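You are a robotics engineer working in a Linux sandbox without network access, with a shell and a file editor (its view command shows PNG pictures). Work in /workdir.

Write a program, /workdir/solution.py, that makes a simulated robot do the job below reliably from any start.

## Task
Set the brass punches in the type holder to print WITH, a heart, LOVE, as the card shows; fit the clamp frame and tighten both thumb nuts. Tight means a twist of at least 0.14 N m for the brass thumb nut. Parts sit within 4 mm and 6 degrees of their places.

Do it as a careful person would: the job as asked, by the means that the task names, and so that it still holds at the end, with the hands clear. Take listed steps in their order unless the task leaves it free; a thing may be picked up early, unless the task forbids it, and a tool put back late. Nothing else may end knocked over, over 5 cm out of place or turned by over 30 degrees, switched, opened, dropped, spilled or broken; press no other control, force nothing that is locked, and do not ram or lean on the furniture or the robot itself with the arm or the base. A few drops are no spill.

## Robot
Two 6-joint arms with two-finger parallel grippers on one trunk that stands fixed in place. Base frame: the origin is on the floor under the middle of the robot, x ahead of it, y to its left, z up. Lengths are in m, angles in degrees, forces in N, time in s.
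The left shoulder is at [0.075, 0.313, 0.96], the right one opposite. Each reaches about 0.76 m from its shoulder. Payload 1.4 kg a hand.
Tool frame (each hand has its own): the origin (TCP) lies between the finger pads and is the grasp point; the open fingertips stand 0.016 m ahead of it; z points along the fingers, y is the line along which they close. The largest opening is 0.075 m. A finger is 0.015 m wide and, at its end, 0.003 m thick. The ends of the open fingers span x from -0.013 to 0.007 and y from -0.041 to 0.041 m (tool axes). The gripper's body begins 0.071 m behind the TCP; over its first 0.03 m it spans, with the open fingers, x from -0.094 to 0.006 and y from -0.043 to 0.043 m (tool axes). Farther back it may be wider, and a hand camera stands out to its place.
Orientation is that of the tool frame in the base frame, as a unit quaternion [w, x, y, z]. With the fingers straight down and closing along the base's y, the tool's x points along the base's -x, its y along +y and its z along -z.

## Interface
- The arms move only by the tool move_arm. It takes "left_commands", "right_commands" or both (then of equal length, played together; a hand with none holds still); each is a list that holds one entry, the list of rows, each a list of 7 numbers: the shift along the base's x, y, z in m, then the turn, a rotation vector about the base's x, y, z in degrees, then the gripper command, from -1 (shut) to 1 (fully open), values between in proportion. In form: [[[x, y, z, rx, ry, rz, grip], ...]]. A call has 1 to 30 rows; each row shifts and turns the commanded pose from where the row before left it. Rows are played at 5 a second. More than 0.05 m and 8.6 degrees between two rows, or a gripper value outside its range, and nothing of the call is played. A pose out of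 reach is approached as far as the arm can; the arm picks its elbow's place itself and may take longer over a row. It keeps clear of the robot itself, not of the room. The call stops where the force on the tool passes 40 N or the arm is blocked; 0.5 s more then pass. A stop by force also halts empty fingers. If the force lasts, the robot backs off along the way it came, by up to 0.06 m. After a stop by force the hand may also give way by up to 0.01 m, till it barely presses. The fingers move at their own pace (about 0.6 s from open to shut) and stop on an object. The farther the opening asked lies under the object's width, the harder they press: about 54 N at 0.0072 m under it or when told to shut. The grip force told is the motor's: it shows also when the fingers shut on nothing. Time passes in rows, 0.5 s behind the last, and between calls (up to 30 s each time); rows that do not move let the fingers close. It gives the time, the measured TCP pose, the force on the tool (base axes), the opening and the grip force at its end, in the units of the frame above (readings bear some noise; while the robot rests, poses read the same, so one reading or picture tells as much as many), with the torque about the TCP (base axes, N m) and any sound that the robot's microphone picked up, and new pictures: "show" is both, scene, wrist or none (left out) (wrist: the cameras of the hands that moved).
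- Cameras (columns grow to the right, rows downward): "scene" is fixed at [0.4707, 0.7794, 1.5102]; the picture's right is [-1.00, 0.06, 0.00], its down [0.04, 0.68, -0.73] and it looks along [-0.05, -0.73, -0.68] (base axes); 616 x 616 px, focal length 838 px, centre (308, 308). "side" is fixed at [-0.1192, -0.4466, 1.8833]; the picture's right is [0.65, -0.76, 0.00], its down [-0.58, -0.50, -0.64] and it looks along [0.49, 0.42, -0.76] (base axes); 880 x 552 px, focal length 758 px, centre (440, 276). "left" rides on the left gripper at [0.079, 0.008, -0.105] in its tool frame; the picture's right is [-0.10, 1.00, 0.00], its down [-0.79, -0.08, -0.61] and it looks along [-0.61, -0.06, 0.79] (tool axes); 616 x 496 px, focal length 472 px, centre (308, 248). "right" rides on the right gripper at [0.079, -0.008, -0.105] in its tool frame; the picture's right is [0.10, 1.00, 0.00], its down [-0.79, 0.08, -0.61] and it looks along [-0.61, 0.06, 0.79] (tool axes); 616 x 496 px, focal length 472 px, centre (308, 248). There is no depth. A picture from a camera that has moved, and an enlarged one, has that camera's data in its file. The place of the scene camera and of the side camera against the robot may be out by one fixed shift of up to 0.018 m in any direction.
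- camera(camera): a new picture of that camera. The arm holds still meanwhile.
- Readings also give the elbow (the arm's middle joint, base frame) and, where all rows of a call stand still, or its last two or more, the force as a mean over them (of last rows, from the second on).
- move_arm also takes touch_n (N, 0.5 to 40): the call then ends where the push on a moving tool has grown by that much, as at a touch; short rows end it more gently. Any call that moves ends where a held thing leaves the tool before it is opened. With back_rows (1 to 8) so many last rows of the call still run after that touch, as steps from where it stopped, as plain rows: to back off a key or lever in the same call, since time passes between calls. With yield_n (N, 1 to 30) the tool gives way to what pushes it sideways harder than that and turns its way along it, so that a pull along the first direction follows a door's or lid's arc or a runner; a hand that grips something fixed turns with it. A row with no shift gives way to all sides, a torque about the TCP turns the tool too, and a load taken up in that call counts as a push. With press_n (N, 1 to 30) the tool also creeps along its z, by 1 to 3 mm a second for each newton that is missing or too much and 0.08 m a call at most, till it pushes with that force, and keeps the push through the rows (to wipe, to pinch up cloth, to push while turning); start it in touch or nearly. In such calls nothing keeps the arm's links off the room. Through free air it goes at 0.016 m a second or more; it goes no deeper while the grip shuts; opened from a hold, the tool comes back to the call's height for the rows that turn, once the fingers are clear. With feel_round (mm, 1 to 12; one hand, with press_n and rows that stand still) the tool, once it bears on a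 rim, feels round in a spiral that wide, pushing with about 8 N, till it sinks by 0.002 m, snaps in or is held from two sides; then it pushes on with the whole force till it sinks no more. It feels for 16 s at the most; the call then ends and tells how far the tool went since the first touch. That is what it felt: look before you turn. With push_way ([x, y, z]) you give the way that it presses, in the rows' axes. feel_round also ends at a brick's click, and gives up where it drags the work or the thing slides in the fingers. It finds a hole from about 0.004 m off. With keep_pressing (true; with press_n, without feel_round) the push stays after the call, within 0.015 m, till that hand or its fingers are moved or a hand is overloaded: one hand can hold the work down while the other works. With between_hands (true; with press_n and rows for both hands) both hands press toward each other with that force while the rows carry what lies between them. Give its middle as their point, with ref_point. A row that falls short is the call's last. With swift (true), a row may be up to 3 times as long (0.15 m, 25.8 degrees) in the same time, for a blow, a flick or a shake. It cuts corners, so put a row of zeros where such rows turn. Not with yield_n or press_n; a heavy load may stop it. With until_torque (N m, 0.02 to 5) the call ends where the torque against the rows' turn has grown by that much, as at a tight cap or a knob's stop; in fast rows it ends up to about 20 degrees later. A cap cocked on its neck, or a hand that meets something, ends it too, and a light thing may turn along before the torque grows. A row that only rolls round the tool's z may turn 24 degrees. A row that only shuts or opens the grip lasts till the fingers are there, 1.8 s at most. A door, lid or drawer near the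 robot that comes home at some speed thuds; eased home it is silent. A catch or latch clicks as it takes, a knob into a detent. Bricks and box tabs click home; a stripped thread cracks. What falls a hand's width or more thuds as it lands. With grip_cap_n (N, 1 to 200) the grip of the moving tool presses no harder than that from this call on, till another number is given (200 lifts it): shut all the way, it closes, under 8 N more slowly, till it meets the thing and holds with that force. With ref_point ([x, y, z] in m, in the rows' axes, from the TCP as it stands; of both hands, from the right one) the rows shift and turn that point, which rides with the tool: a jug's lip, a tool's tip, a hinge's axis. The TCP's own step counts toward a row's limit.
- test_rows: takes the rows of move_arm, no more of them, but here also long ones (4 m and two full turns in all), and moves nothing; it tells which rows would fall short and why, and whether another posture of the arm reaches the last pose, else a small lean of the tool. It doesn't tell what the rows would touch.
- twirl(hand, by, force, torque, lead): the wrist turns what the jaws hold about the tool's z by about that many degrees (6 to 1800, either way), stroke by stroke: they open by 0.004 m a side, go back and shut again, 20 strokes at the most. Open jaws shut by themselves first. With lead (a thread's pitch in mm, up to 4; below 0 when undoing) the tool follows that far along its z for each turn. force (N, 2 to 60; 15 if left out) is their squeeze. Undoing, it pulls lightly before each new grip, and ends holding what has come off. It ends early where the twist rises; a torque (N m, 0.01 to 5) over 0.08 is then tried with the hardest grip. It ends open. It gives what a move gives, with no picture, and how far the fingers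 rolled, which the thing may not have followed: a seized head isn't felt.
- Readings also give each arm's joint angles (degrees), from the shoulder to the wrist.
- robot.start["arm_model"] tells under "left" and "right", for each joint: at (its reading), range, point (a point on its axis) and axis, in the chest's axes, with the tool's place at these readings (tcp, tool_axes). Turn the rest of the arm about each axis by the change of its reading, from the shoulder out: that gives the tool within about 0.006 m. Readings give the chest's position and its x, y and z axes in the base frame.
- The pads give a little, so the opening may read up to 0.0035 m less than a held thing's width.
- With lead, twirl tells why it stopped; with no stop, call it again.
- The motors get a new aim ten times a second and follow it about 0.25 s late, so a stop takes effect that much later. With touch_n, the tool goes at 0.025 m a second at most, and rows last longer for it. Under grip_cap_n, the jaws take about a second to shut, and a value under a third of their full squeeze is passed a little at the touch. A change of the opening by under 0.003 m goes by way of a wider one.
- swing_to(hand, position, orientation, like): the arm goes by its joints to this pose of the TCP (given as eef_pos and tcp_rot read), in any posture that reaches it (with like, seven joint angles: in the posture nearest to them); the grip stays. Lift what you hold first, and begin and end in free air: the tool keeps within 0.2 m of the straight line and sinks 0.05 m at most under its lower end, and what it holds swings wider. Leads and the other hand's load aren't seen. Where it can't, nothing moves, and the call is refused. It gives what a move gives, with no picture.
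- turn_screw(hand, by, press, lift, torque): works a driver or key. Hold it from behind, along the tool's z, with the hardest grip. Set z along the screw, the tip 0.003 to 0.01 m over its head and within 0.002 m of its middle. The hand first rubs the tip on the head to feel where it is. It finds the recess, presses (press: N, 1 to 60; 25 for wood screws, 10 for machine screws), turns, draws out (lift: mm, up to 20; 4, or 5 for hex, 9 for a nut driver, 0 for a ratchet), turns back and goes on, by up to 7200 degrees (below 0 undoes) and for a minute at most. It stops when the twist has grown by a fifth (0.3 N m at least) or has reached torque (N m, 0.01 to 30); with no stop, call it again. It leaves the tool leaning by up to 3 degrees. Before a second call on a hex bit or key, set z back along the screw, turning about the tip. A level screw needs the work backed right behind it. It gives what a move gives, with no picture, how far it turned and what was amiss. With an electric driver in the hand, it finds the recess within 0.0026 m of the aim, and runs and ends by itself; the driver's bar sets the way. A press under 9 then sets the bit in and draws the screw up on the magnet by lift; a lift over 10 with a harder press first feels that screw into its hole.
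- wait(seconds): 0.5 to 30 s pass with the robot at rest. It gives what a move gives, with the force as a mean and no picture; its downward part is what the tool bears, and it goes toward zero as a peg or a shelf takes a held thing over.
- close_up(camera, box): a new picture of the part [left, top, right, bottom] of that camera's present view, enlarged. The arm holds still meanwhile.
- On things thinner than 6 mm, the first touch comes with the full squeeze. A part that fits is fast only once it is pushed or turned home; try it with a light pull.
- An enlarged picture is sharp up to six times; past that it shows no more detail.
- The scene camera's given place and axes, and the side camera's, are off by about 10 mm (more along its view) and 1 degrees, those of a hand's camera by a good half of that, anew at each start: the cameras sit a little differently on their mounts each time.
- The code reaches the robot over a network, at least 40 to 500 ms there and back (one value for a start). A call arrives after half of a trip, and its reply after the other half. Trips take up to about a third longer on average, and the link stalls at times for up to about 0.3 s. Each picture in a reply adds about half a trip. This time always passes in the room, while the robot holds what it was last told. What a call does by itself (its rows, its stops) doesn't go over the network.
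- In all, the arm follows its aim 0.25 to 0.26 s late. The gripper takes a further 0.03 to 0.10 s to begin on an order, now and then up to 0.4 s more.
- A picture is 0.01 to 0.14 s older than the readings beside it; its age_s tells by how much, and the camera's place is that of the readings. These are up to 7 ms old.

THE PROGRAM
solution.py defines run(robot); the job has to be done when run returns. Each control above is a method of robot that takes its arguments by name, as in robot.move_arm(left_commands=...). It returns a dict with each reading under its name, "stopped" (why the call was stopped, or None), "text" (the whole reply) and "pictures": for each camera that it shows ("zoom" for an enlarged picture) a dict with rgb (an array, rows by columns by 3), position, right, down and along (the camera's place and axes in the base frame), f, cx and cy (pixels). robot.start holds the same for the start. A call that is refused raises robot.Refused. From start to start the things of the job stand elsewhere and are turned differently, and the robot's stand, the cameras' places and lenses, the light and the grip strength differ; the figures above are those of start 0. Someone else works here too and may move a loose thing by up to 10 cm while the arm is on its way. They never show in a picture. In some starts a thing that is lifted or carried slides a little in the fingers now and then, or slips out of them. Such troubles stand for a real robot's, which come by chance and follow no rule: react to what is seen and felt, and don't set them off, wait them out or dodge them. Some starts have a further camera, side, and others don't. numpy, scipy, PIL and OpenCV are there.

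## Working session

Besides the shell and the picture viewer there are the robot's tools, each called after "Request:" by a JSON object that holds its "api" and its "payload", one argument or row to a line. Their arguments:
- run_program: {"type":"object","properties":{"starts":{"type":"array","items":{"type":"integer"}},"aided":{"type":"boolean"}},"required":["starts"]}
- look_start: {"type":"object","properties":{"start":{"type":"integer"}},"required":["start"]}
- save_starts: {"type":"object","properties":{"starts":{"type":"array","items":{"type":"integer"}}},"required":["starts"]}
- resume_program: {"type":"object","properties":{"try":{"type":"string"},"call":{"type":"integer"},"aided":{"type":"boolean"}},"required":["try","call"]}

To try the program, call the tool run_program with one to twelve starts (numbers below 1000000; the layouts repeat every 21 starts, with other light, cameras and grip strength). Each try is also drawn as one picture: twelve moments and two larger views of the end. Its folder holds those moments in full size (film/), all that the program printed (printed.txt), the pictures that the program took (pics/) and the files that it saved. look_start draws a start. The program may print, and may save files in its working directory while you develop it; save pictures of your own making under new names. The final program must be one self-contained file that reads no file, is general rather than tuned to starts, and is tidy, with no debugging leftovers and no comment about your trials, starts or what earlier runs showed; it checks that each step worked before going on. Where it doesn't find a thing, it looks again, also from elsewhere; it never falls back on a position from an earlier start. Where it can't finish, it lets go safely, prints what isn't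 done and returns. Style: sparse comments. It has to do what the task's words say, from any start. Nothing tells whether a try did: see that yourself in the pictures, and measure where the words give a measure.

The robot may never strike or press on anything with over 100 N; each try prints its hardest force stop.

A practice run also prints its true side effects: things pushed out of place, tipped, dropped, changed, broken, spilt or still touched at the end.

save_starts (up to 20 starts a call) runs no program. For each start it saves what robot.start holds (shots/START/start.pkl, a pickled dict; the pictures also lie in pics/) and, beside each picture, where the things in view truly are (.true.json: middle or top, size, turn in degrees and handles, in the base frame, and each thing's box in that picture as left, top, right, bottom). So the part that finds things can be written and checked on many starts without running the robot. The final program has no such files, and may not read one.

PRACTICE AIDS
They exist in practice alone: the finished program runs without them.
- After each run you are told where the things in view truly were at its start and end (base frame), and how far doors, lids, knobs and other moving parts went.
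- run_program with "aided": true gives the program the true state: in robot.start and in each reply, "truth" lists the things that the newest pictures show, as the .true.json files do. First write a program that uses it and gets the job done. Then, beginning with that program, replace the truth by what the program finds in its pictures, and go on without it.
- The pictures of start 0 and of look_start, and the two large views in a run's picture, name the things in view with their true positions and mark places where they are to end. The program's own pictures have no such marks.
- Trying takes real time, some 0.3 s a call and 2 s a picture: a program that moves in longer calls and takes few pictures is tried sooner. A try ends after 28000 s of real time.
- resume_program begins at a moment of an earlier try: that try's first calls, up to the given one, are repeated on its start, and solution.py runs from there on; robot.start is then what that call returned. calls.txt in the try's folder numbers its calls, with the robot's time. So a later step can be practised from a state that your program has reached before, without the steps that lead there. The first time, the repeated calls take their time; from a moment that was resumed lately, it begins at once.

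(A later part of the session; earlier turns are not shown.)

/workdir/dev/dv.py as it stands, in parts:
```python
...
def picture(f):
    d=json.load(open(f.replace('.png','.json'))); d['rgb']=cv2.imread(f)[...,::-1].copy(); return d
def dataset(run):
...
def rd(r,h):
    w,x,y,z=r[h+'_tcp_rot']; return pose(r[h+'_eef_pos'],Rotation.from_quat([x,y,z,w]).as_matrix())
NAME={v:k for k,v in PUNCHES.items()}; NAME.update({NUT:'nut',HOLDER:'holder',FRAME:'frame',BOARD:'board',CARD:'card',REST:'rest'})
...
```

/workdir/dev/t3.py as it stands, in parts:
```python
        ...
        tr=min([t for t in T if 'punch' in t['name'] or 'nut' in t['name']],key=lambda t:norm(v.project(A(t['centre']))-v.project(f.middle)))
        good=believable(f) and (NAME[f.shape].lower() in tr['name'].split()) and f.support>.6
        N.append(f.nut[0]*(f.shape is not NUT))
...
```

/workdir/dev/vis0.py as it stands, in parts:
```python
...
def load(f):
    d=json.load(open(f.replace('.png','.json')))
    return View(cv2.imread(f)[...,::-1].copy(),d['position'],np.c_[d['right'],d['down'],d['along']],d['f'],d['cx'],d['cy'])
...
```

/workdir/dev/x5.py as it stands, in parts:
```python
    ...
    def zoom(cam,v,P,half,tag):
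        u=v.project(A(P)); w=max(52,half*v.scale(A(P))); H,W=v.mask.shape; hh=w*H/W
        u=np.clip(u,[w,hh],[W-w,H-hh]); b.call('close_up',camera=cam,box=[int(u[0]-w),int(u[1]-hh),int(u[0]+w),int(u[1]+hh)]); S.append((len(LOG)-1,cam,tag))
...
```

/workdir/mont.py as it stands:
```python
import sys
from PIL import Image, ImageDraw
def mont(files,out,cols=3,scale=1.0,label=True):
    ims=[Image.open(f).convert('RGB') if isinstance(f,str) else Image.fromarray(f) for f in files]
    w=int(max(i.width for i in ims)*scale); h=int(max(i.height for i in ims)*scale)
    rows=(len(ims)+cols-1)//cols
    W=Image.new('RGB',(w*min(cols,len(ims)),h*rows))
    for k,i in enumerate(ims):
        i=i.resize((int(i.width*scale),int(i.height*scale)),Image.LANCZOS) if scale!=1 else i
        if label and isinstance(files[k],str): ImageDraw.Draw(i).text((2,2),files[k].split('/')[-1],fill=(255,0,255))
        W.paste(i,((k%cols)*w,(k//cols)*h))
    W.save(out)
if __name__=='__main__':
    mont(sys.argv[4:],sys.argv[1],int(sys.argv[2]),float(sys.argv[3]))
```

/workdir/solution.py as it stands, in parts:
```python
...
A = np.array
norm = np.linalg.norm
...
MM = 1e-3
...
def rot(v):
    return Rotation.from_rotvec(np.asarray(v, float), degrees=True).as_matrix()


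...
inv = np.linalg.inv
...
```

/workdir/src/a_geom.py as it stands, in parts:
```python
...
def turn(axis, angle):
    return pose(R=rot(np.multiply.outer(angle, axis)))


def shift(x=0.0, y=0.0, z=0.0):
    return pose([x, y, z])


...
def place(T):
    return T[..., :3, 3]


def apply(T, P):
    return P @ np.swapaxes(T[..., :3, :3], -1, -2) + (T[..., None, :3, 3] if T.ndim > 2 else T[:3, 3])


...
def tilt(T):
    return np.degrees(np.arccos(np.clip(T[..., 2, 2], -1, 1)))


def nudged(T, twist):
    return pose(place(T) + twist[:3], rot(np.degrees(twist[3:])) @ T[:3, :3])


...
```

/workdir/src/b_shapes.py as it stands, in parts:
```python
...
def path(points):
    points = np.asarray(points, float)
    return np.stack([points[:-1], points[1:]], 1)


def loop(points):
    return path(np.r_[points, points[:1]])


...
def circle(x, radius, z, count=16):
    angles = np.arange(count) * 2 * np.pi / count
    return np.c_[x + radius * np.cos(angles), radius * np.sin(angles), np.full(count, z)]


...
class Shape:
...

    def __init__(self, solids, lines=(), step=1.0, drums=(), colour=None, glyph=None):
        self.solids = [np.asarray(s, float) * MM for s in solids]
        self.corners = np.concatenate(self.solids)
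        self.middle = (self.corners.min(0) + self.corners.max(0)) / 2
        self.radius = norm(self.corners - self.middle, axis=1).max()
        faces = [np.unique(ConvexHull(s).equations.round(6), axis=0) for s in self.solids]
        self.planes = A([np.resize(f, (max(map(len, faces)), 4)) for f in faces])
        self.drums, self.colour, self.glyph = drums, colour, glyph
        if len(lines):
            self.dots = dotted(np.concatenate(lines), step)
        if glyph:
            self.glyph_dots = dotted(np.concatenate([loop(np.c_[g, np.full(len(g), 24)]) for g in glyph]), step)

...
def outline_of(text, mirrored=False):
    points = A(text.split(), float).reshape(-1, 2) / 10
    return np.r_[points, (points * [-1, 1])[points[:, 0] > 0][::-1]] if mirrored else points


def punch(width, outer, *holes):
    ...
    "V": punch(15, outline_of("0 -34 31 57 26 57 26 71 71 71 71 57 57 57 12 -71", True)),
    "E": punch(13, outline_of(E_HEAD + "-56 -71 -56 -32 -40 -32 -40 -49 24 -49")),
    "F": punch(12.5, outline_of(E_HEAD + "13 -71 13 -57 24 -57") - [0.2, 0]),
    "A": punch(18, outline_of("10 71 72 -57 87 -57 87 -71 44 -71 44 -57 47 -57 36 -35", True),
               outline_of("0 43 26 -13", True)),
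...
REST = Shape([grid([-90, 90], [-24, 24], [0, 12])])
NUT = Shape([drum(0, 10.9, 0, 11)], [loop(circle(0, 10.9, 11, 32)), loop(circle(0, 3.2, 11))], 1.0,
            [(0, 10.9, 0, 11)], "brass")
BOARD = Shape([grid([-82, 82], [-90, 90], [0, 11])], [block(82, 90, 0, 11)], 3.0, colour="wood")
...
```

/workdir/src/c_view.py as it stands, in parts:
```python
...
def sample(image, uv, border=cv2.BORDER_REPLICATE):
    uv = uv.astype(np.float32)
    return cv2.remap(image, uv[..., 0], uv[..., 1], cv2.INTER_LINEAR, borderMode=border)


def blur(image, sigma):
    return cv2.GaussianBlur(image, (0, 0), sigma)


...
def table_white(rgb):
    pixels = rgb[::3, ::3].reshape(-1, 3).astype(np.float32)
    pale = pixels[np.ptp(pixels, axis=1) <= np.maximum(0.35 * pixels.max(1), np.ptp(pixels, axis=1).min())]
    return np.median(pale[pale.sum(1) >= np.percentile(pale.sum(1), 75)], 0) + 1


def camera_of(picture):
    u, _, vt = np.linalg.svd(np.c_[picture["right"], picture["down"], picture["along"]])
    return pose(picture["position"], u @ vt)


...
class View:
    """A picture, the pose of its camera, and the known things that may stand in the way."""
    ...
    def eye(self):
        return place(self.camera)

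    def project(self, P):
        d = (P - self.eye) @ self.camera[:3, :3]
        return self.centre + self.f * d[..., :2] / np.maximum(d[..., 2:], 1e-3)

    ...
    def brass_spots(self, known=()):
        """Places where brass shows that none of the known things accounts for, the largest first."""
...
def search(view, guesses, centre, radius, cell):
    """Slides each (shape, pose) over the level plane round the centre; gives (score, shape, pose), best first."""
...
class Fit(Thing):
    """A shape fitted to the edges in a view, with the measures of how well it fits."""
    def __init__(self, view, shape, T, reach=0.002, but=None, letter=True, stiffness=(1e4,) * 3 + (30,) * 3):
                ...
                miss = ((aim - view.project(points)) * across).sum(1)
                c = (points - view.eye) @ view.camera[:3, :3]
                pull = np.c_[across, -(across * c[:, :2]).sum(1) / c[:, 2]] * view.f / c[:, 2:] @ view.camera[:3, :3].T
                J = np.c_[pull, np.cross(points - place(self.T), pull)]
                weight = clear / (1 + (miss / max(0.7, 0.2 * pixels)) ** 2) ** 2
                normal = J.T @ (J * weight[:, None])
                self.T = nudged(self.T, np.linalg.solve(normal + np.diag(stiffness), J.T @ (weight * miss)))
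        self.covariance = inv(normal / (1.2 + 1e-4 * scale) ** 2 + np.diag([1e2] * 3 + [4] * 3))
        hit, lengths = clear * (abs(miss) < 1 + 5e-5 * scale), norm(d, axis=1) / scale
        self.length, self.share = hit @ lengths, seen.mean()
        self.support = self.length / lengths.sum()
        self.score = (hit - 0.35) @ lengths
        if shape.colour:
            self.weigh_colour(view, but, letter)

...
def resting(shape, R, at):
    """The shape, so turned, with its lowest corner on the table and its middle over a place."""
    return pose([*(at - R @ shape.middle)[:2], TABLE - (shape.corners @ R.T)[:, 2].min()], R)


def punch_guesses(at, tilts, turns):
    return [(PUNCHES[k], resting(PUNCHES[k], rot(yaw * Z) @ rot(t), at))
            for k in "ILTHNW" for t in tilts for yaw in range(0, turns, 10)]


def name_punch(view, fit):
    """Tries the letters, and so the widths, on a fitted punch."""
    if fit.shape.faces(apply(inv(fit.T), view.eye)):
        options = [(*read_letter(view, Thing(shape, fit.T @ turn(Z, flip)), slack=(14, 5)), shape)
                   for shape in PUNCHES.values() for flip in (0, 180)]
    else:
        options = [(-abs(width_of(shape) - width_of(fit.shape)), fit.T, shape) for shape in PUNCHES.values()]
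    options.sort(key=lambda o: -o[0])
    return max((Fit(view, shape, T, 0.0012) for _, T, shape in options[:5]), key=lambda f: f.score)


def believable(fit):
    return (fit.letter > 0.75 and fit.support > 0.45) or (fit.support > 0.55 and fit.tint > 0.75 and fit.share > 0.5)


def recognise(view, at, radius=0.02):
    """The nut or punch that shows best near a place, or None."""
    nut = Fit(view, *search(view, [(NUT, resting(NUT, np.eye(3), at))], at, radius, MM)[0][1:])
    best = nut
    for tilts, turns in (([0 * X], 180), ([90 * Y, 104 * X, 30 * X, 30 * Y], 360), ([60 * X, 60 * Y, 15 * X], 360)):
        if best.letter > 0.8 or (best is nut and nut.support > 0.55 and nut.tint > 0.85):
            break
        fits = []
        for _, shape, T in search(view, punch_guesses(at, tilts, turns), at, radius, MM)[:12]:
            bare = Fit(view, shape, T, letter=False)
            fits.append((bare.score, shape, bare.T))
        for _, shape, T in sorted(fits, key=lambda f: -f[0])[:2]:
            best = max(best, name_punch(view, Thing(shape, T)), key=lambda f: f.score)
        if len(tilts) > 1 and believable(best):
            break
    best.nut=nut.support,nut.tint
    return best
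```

View /workdir/v/a.png

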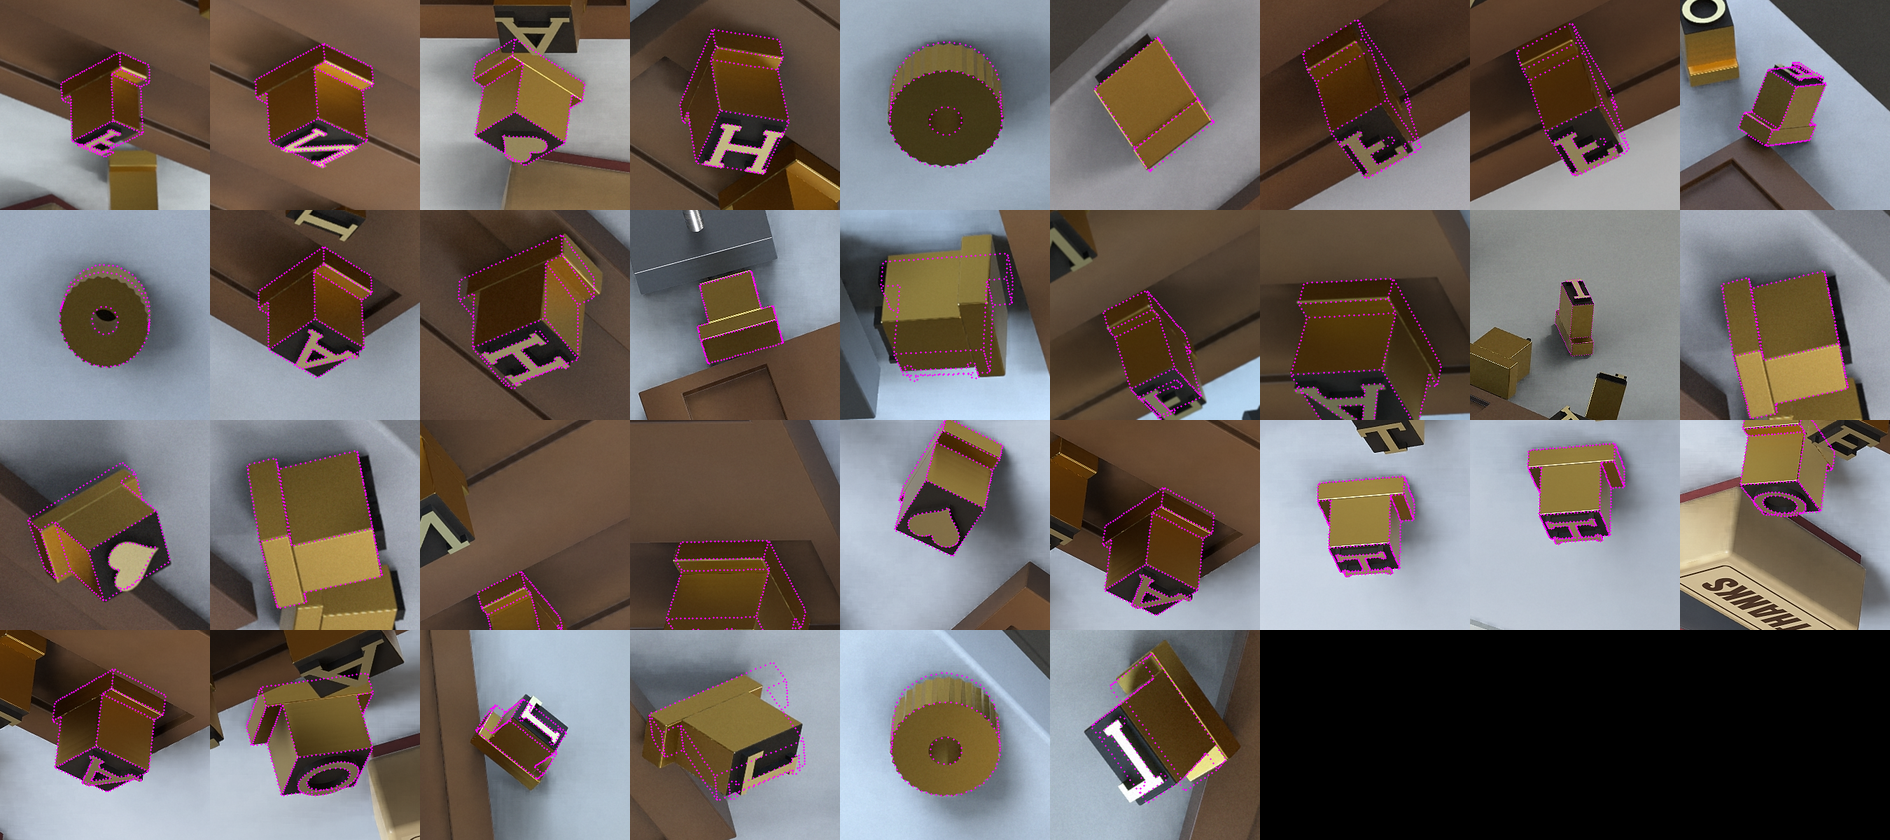

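```bash
cd /workdir && python - <<'E'
import sys;sys.path.insert(0,'dev')
from dv import *
print({t['name']:t['size'] for t in json.load(open('shots/0/pics/000_scene.true.json'))['things'] if 'punch' in t['name']})
ims=[]
for s,n in((10,'051'),(2,'049'),(7,'059'),(0,'018')):
    p=picture('runs/011_start%d/pics/%s_zoom.png'%(s,n)); D,T=dataset('runs/011_start%d'%s)
    k=[i for i,d in enumerate(D) if n+'_' in d['file']][0]; w=table_white(picture([d for d in D[:k] if not d['zoom']][-1]['file'])['rgb'])
    v=View(p,camera_of(p),w); at=min(v.brass_spots(),key=lambda q:norm(v.project(q)-[308,248]))
    best=None
    for wd in (11,11.5,12,12.5,13):
        sh=punch(wd,PUNCHES['F'].glyph[0]); r=search(v,[(sh,resting(sh,rot(y*Z),at)) for y in range(0,180,5)],at,.02,MM)
        f=max((Fit(v,sh,T,letter=False) for _,_,T in r[:4]),key=lambda f:f.score); print(wd,round(f.support,2),end='; ')
        if best is None or f.score>best.score: best=f
    print()
    g=(np.arange(400)-199.5)*5e-5; x,y=np.meshgrid(g,-g)
    im=sample(v.rgb,v.project(apply(best.T,np.dstack([x,y,0*x+.024])))); im=np.ascontiguousarray(im)
    for k in range(0,400,20): im[k,::4]=(0,255,0); im[::4,k]=(0,255,0)
    ims.append(im)
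mont(ims,'v/a.png',4,1)
E
```

```text
{'letter w punch': [0.022, 0.026, 0.024], 'letter i punch': [0.009, 0.026, 0.024], 'letter t punch': [0.014, 0.026, 0.024], 'letter h punch': [0.016, 0.026, 0.024], 'heart punch': [0.016, 0.026, 0.024], 'letter l punch': [0.012, 0.026, 0.024], 'letter o punch': [0.018, 0.026, 0.024], 'letter v punch': [0.015, 0.026, 0.024], 'letter e punch': [0.013, 0.026, 0.024], 'letter n punch': [0.02, 0.026, 0.024]}
11 0.71; 11.5 0.67; 12 0.54; 12.5 0.56; 13 0.54; 
11 0.66; 11.5 0.64; 12 0.48; 12.5 0.47; 13 0.45; 
11 0.61; 11.5 0.63; 12 0.55; 12.5 0.45; 13 0.38; 
11 0.56; 11.5 0.76; 12 0.65; 12.5 0.58; 13 0.51; 
```

View /workdir/v/a.png

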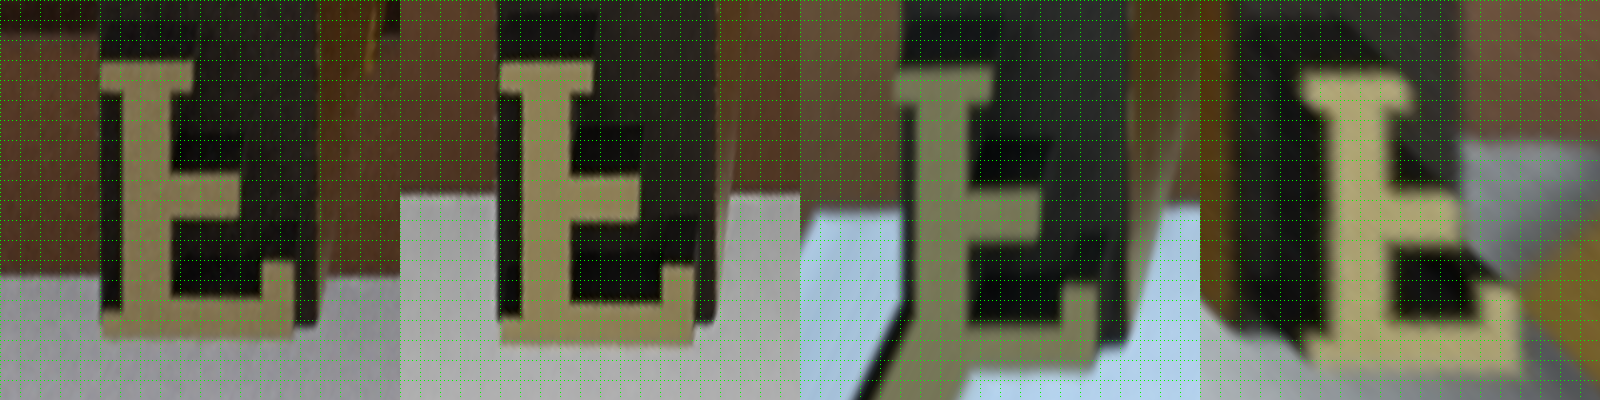

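```bash
cd /workdir && python - <<'E'
s=open('/workdir/src/b_shapes.py').read()
import re
s=re.sub(r'E_HEAD = .*\n','',s)
a=s.index('    "E": punch'); b=s.index('    "A": punch')
s=s[:a]+'''    "E": punch(13, outline_of("24 -11 -30 -11 -30 11 24 11 24 49 -40 49 -40 32 -56 32 -56 71 59 71 59 57 48 57 "
                              "48 -57 59 -57 59 -71 -56 -71 -56 -32 -40 -32 -40 -49 24 -49")),
    "F": punch(11.3, outline_of("13 -11 -21 -11 -21 11 13 11 13 49 -32 49 -32 32 -48 32 -48 71 48 71 48 57 37 57 "
                                "37 -57 48 -57 48 -71 2 -71 2 -57 13 -57")),
'''+s[b:]
s=s.replace("colour=None, glyph=None):","colour=None, glyph=None, rough=0.05):").replace("self.drums, self.colour, self.glyph = drums, colour, glyph","self.drums, self.colour, self.glyph, self.rough = drums, colour, glyph, rough * MM")
s=s.replace('''loop(circle(0, 3.2, 11))], 1.0,
            [(0, 10.9, 0, 11)], "brass")''','''loop(circle(0, 3.1, 11))], 1.0,
            [(0, 10.9, 0, 11)], "brass", rough=0.25)''')
open('/workdir/src/b_shapes.py','w').write(s)
s=open('/workdir/src/c_view.py').read()
s=s.replace("abs(miss) < 1 + 5e-5 * scale","abs(miss) < 1 + shape.rough * scale")
a=s.index("def believable")
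s=s[:a]+'''def believable(fit):
    return (fit.letter > 0.85 and fit.support > 0.45) or (fit.support > 0.62 and fit.tint > 0.8 and fit.share > 0.6)


def recognise(view, at, radius=0.02):
    """The nut or punch that shows best near a place."""
    best = Fit(view, *search(view, [(NUT, resting(NUT, np.eye(3), at))], at, radius, MM)[0][1:])
    best.nut=best.support,best.tint; nut=best.nut
    stages = (([0 * X], 180), ([90 * Y, 104 * X, 32 * X, 32 * Y], 360),
              ([23 * (X + Y), 23 * (X - Y), 60 * X, 60 * Y], 360))
    for tilts, turns in stages:
        if believable(best) and best.support > 0.62 and (best.shape is NUT or best.letter > 0.88 or tilt(best.T) > 75):
            break
        found = search(view, punch_guesses(at, tilts, turns), at, radius, MM)[:14]
        fits = sorted((Fit(view, shape, T, letter=False) for _, shape, T in found), key=lambda f: -f.score)
        best = max([best] + [name_punch(view, fit) for fit in fits[:2]], key=lambda f: f.score)
    best.nut=nut
    return best


'''
open('/workdir/src/c_view.py','w').write(s)
s=open('/workdir/dev/t3.py').read()
s=s.replace("good=believable(f) and (NAME[f.shape].lower() in tr['name'].split()) and f.support>.6","good=believable(f) and f.support>.62 and (f.letter>.9 or f.shape is NUT)")
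open('/workdir/dev/t3.py','w').write(s)
E
python dev/t3.py 0 10 2 4 7 13 15 17 19
```

```text
0 034 l tter i punch 90 -> I 90 sup 0.86 tint 0.92 let 0.00 sc 0.116 sh 1.00 px 5.8 t 2.3 
0 045 l tter h punch 9 -> H 13 sup 0.45 tint 0.86 let 0.81 sc 0.101 sh 0.53 px 5.8 t 4.3 NO
0 055 l tter i punch 90 -> I 90 sup 0.87 tint 0.94 let 0.00 sc 0.129 sh 1.00 px 7.3 t 2.4 
10 006 s tter o punch 104 -> O 105 sup 0.74 tint 0.89 let 0.00 sc 0.106 sh 1.00 px 3.9 t 2.2 
10 047 l tter o punch 104 -> H 109 sup 0.84 tint 0.96 let 0.00 sc 0.117 sh 1.00 px 5.6 t 2.3 
10 051 l tter f punch 0 -> F 3 sup 0.60 tint 0.75 let 0.93 sc 0.204 sh 1.00 px 5.7 t 4.2 
10 058 l tter a punch 0 -> A 2 sup 0.70 tint 0.74 let 0.90 sc 0.244 sh 1.00 px 5.8 t 0.5 
10 063 l tter o punch 104 -> O 105 sup 0.91 tint 0.84 let 0.00 sc 0.135 sh 1.00 px 7.0 t 2.3 
2 005 s tter w punch 39 -> W 37 sup 0.86 tint 0.78 let 0.00 sc 0.128 sh 1.00 px 3.7 t 4.0 NO
2 049 l tter f punch 0 -> F 2 sup 0.51 tint 0.80 let 0.91 sc 0.170 sh 1.00 px 5.8 t 4.2 
2 057 l tter a punch 0 -> A 0 sup 0.70 tint 0.75 let 0.88 sc 0.231 sh 1.00 px 5.8 t 0.5 
2 062 l tter w punch 39 -> W 27 sup 0.56 tint 0.19 let 0.94 sc 0.185 sh 1.00 px 6.4 t 4.4 
4 006 s tter e punch 35 -> E 35 sup 0.89 tint 0.83 let 0.00 sc 0.118 sh 1.00 px 4.1 t 4.2 
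4 022 r tter h punch 10 -> H 7 sup 0.48 tint 0.84 let 0.88 sc 0.175 sh 1.00 px 5.7 t 4.2 
4 055 l tter a punch 0 -> A 3 sup 0.74 tint 0.80 let 0.88 sc 0.229 sh 0.84 px 6.0 t 4.1 
7 005 s tter h punch 90 -> V 92 sup 0.95 tint 0.92 let 0.00 sc 0.145 sh 1.00 px 4.1 t 2.3 
7 024 r tter l punch 90 -> L 90 sup 0.86 tint 0.96 let 0.00 sc 0.145 sh 1.00 px 5.5 t 2.3 
7 037 r tter h punch 90 -> H 90 sup 0.85 tint 0.88 let 0.00 sc 0.127 sh 1.00 px 6.8 t 2.4 
7 059 l tter f punch 0 -> F 5 sup 0.43 tint 0.68 let 0.70 sc 0.079 sh 0.96 px 5.4 t 4.3 NO
7 067 l tter a punch 0 -> A 6 sup 0.59 tint 0.73 let 0.94 sc 0.220 sh 0.85 px 5.3 t 4.2 
13 016 r tter o punch 90 -> O 91 sup 0.85 tint 0.96 let 0.00 sc 0.138 sh 1.00 px 5.8 t 2.4 
13 042 l tter v punch 90 -> V 89 sup 0.84 tint 0.90 let 0.00 sc 0.137 sh 1.00 px 5.7 t 2.3 
13 066 l tter o punch 90 -> O 88 sup 0.88 tint 0.96 let 0.00 sc 0.147 sh 1.00 px 6.9 t 2.3 
13 072 l tter v punch 90 -> V 89 sup 0.90 tint 0.97 let 0.00 sc 0.151 sh 1.00 px 7.1 t 2.3 
15 004 s tter w punch 90 -> W 89 sup 0.90 tint 0.87 let 0.00 sc 0.157 sh 1.00 px 4.2 t 2.3 
15 020 r tter e punch 90 -> W 90 sup 0.81 tint 0.98 let 0.00 sc 0.169 sh 0.99 px 5.2 t 2.4 
15 023 r tter v punch 0 -> V 3 sup 0.66 tint 0.73 let 0.86 sc 0.192 sh 1.00 px 4.6 t 4.3 
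15 024 r tter e punch 90 -> W 90 sup 0.81 tint 0.99 let 0.00 sc 0.170 sh 1.00 px 5.5 t 2.4 
15 051 l tter h punch 0 -> T 6 sup 0.69 tint 0.56 let 0.00 sc 0.037 sh 0.41 px 5.1 t 4.1 NO
15 059 l tter a punch 0 -> W 6 sup 0.52 tint 0.58 let 0.00 sc 0.041 sh 0.53 px 5.2 t 3.9 NO
15 063 l tter w punch 90 -> W 93 sup 0.84 tint 0.90 let 0.00 sc 0.146 sh 1.00 px 6.5 t 2.3 
17 005 s tter v punch 90 -> V 91 sup 0.91 tint 0.94 let 0.00 sc 0.145 sh 1.00 px 4.1 t 2.3 
17 008 r ss thumb nut 0 -> nut 4 sup 0.86 tint 0.80 let 0.00 sc 0.092 sh 1.00 px 5.8 t 4.1 NO
17 013 r tter l punch 0 -> L 3 sup 0.86 tint 0.94 let 0.90 sc 0.248 sh 1.00 px 6.0 t 0.5 
19 006 s heart punch 90 -> heart 90 sup 0.91 tint 0.82 let 0.00 sc 0.142 sh 1.00 px 4.1 t 2.2 
19 021 r heart punch 90 -> heart 90 sup 0.84 tint 0.97 let 0.00 sc 0.134 sh 1.00 px 5.5 t 2.2 
19 045 l tter a punch 0 -> A 2 sup 0.77 tint 0.52 let 0.88 sc 0.220 sh 1.00 px 5.8 t 0.5 
19 061 l heart punch 90 -> heart 89 sup 0.89 tint 0.92 let 0.00 sc 0.138 sh 1.00 px 7.1 t 2.2 
163 [0.4613 0.4618 0.4702 0.4976 0.714 ]
```

View /workdir/v/a.png

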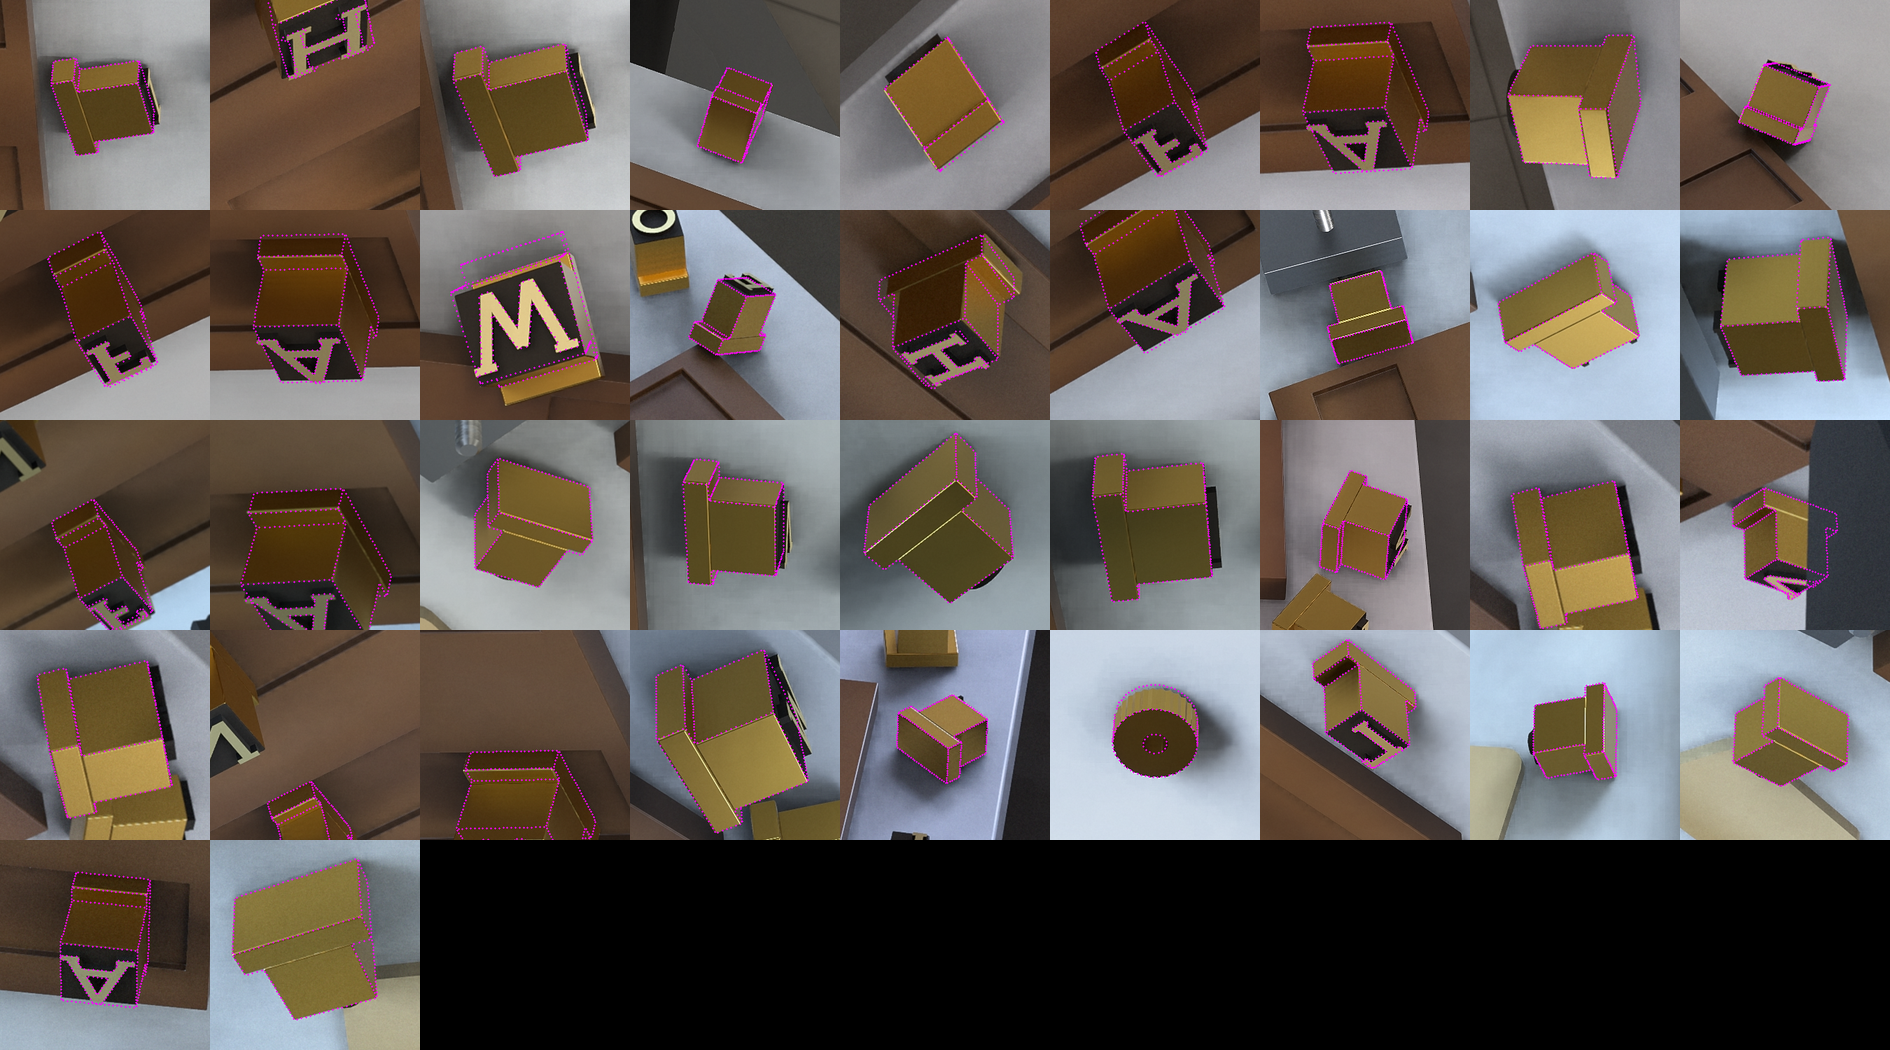

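```bash
cd /workdir && python - <<'E'
s=open('/workdir/src/c_view.py').read()
s=s.replace("    best.nut=best.support,best.tint; nut=best.nut\n","").replace("    best.nut=nut\n","")
s=s.replace("fit.tint > 0.8 and","fit.tint > 0.7 and")
s=s.replace('''    return max((Fit(view, shape, T, 0.0012) for _, T, shape in options[:5]), key=lambda f: f.score)
''','''    return polished(view, best_of(Fit(view, shape, T, 0.0012) for _, T, shape in options[:5]))
''')
s=s.replace('''def name_punch(''','''def best_of(fits):
    return max(fits, key=lambda f: f.score)


def polished(view, fit, but=None):
    if fit.letter < 0.7 or fit.support > 0.8:
        return fit
    rocked = [fit.T @ shift(z=0.024) @ turn(axis, 9) @ shift(z=-0.024) for axis in (X, -X, Y, -Y)]
    return best_of([fit] + [Fit(view, fit.shape, T, but=but) for T in rocked])


def name_punch(''')
s=s.replace("best = max([best] + [name_punch(view, fit) for fit in fits[:2]], key=lambda f: f.score)","best = best_of([best] + [name_punch(view, fit) for fit in fits[:2]])")
open('/workdir/src/c_view.py','w').write(s)
E
cat > dev/f1.py <<'E'
from dv import *
from scipy.optimize import least_squares
log=pickle.load(open('runs/008_start14/log.pkl','rb'))
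R=[];last=None
for c in log:
    if 'left_eef_pos' in c[2]: last=c[2]
    if c[0]=='close_up': R.append(last)
obs=[]
for f,r in zip(sorted(glob.glob('runs/008_start14/pics/*zoom.png'))[:3],R):
    p=picture(f); v=View(p,inv(rd(r,'left'))@camera_of(p),A([200,200,200.]))
    g=cv2.resize(blur(v.rgb.astype(np.float32).mean(2),.7),None,fx=4,fy=4,interpolation=cv2.INTER_CUBIC)
    bg=cv2.dilate(g,np.ones((25,25))); fg=cv2.erode(g,np.ones((25,25)))
    bw=np.where(bg-fg>40,g<(bg+fg)/2,g<95).astype(np.uint8)
    cs=sorted(cv2.findContours(bw,cv2.RETR_EXTERNAL,cv2.CHAIN_APPROX_NONE)[0],key=len)[-2:]
    for c in cs:
        c=(c[::4,0]+.5)/4-.5; c=c[(c[:,0]>3)&(c[:,0]<612)&(c[:,1]<400)]
        obs.append((v,r['left_opening'],c,-1 if c[:,0].mean()<308 else 1))
    print(r['left_opening'])
def model(x,o,s):
    t0,t1,zk,tk,t2,xa,xb,zb,xc,xd=x
    P=A([(6,t2,-45),(6,tk,zk),(6,t1,14.8),(6,t0,16),(6,0,16),(xa,0,16),(xb,0,zb),(xc,0,-15),(xd,0,-45)])*MM
    P[:,1]=s*(P[:,1]+o/2); return P
def dist(c,Q):
    a,b=Q[:-1],Q[1:]; t=np.clip(((c[:,None]-a)*(b-a)).sum(2)/((b-a)**2).sum(1),0,1); return norm(c[:,None]-a-t[...,None]*(b-a),axis=2).min(1)
def res(p):
    out=[]
    for v,o,c,s in obs:
        C=v.camera; v.camera=nudged(C,p[10:]*1e-3); out.append(dist(c,v.project(model(p[:10],o,s)))); v.camera=C
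    return np.r_[np.concatenate(out),p[13:]/1.5]
p=A([1.5,2.5,-9,6,20,-6,-15,7,-37,-70,0,0,0,0,0,0.])
for fs in(10,2,.5): p=least_squares(res,p,loss='soft_l1',f_scale=fs).x
print(p.round(2),np.percentile(res(p),[50,90,99]))
ims=[]
for v,o,c,s in obs:
    v0=v.camera; v.camera=nudged(v0,p[10:]*1e-3); Q=v.project(model(p[:10],o,s)); v.camera=v0
    im=cv2.resize(v.rgb,None,fx=3,fy=3,interpolation=cv2.INTER_CUBIC); cv2.polylines(im,[((Q+.5)*3-.5).round().astype(np.int32)],False,(255,0,255),1)
    u=(Q[4]*3).astype(int); ims.append(np.pad(im,((0,0),(200,200),(0,0)))[u[1]-30:u[1]+500,u[0]+50:u[0]+350])
mont(ims,'v/a.png',6,1)
E
python dev/f1.py
```

```text
0.0751
0.05
0.0251
[ 15.09   2.86 -10.16   7.96  23.9   -5.24 -17.13   1.75 -25.59 -37.79   5.86   2.2    5.32  10.45 -37.1   15.07] [ 0.5182  3.1005 29.5796]
```

View /workdir/v/a.png

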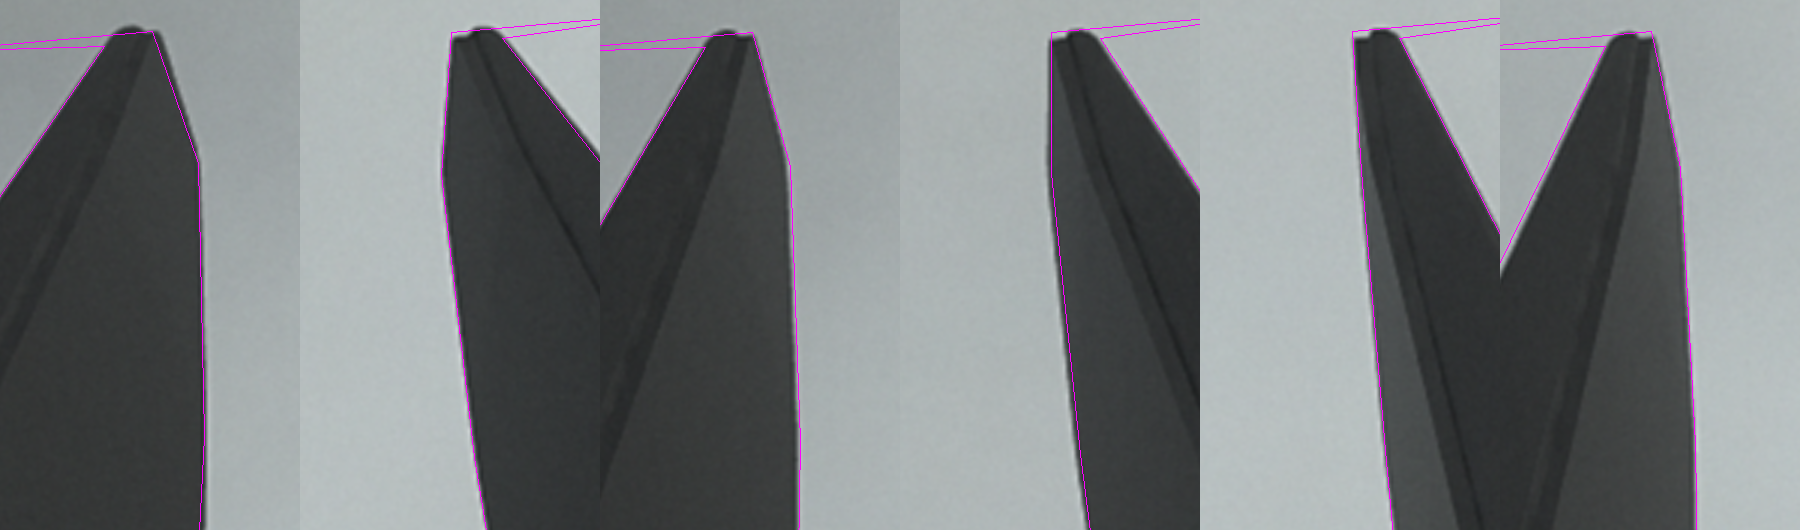

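```bash
cd /workdir && cat > dev/f2.py <<'E'
exec(open('/workdir/dev/f1.py').read().split('def model')[0])
def rays(v,c,w):
    d=np.c_[(c-v.centre)/v.f,np.ones(len(c))]@(rot(w)@v.camera[:3,:3]).T
    return np.degrees(np.arctan2(-d[:,0],d[:,2])),d[:,1]/np.hypot(d[:,0],d[:,2])
def recon(w,angles,show=False):
    tips=[rays(v,c,w)[0].min() for v,o,c,s in obs]; a0=np.mean(tips); out=list((A(tips)-a0)*20)
    for side in(1,-1):
      for da in angles:
        rows=[];ys=[]
        for v,o,c,s in obs:
            a,t=rays(v,c,w); k=a.argmin(); parts=[(a[:k][::-1],t[:k][::-1]),(a[k:],t[k:])]
            vals=sorted(np.interp(a0+da,np.maximum.accumulate(pa),pt)*s for pa,pt in parts)
            ys.append(vals[1 if side>0 else 0]); rows.append([o/2,1,-s])
        M=A(rows); x=np.linalg.lstsq(M,A(ys),rcond=None)[0]; rho=1/x[0]; r=(M@x-ys)*rho*1e3; out+=list(r)
        e=obs[0][0].eye
        if show: print('outer' if side>0 else 'inner',da,'x %.1f z %.1f y %.2f  ycam %.2f res %.2f'%((e[0]-rho*np.sin(np.radians(a0+da)))*1e3,(e[2]+rho*np.cos(np.radians(a0+da)))*1e3,x[1]*rho*1e3,x[2]*rho*1e3,r.std()))
    return A(out)
w=least_squares(lambda w:np.r_[recon([w[0],0,w[1]],[.5,1,2,4,6,8]),w*.2],[0,0]).x; print(w,obs[0][0].eye)
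recon([w[0],0,w[1]],[.3,.6,1,2,3,4,5,6,7,8,10,12,15,18,21],True)
E
python dev/f2.py
```

```text
0.0751
0.05
0.0251Traceback (most recent call last):
  File "/workdir/dev/f2.py", line 18, in <module>
    w=least_squares(lambda w:np.r_[recon([w[0],0,w[1]],[.5,1,2,4,6,8]),w*.2],[0,0]).x; print(w,obs[0][0].eye)
      ~~~~~~~~~~~~~^^^^^^^^^^^^^^^^^^^^^^^^^^^^^^^^^^^^^^^^^^^^^^^^^^^^^^^^^^^^^^^^
    return func(*args, **kwargs)
    vector_fun = VectorFunction(
        fun_wrapped,
    ...<6 lines>...
        workers=workers
    )
    self._update_fun()
    ~~~~~~~~~~~~~~~~^^
    self.f = self.fun_wrapped(xp_copy(self.x))
             ~~~~~~~~~~~~~~~~^^^^^^^^^^^^^^^^^
    return np.atleast_1d(self.fun(x))
                         ~~~~~~~~^^^
    return self.f(x, *self.args, **self.kwargs)
           ~~~~~~^^^^^^^^^^^^^^^^^^^^^^^^^^^^^^
  File "/workdir/dev/f2.py", line 18, in <lambda>
    w=least_squares(lambda w:np.r_[recon([w[0],0,w[1]],[.5,1,2,4,6,8]),w*.2],[0,0]).x; print(w,obs[0][0].eye)
                                   ~~~~~^^^^^^^^^^^^^^^^^^^^^^^^^^^^^^
  File "/workdir/dev/f2.py", line 12, in recon
    vals=sorted(np.interp(a0+da,np.maximum.accumulate(pa),pt)*s for pa,pt in parts)
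  File "/workdir/dev/f2.py", line 12, in <genexpr>
    vals=sorted(np.interp(a0+da,np.maximum.accumulate(pa),pt)*s for pa,pt in parts)
                ~~~~~~~~~^^^^^^^^^^^^^^^^^^^^^^^^^^^^^^^^^^^^
    return interp_func(x, xp, fp, left, right)
ValueError: array of sample points is empty
```

```bash
cd /workdir && sed -i 's/k=a.argmin(); parts=.*/k=a.argmin(); a,t=np.roll(a,len(a)\/\/2-k),np.roll(t,len(a)\/\/2-k); k=len(a)\/\/2; parts=[(a[:k][::-1],t[:k][::-1]),(a[k:],t[k:])]/' dev/f2.py && python dev/f2.py
```

```text
0.0751
0.05
0.0251
[-1.0388 -0.4996] [ 0.0791  0.0084 -0.1038]
outer 0.3 x 3.7 z 14.0 y 3.03  ycam 4.89 res 0.02
outer 0.6 x 3.6 z 12.8 y 3.30  ycam 4.90 res 0.01
outer 1 x 3.6 z 10.9 y 3.60  ycam 4.93 res 0.02
outer 2 x 3.6 z 6.8 y 4.39  ycam 4.98 res 0.01
outer 3 x 3.6 z 2.7 y 5.08  ycam 5.04 res 0.02
outer 4 x 3.6 z -1.2 y 5.76  ycam 5.11 res 0.01
outer 5 x 3.6 z -4.9 y 6.41  ycam 5.17 res 0.02
outer 6 x 3.6 z -8.3 y 7.07  ycam 5.21 res 0.03
outer 7 x 3.7 z -11.8 y 7.69  ycam 5.28 res 0.02
outer 8 x 3.8 z -15.1 y 8.82  ycam 5.35 res 0.04
outer 10 x -7.8 z -8.5 y 15.65  ycam 6.55 res 0.98
outer 12 x -47.8 z 26.0 y 34.50  ycam 9.16 res 4.03
outer 15 x -258.5 z 207.1 y 133.76  ycam 23.02 res 20.64
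outer 18 x 356.2 z -333.3 y -141.81  ycam -20.28 res 13.15
outer 21 x 275.5 z -249.8 y -93.25  ycam -9.52 res 15.88
inner 0.3 x 3.3 z 14.5 y 0.04  ycam 4.85 res 0.03
inner 0.6 x 2.2 z 15.0 y 0.10  ycam 4.84 res 0.02
inner 1 x 0.9 z 15.1 y 0.09  ycam 4.82 res 0.05
inner 2 x -2.1 z 15.1 y 0.10  ycam 4.79 res 0.05
inner 3 x -5.0 z 14.9 y 0.04  ycam 4.75 res 0.04
inner 4 x -7.6 z 14.1 y 0.02  ycam 4.75 res 0.05
inner 5 x -9.4 z 12.2 y 0.01  ycam 4.78 res 0.03
inner 6 x -11.2 z 10.4 y 0.04  ycam 4.79 res 0.02
inner 7 x -12.9 z 8.5 y 0.05  ycam 4.79 res 0.03
inner 8 x -14.6 z 6.5 y 0.05  ycam 4.83 res 0.04
inner 10 x -18.1 z 2.9 y 0.08  ycam 4.85 res 0.04
inner 12 x -21.4 z -0.9 y 0.17  ycam 4.87 res 0.03
inner 15 x -26.4 z -6.6 y 0.48  ycam 4.91 res 0.02
inner 18 x -32.7 z -11.1 y 1.03  ycam 5.00 res 0.09
inner 21 x -1103.2 z 775.7 y 316.04  ycam 126.23 res 119.24
```

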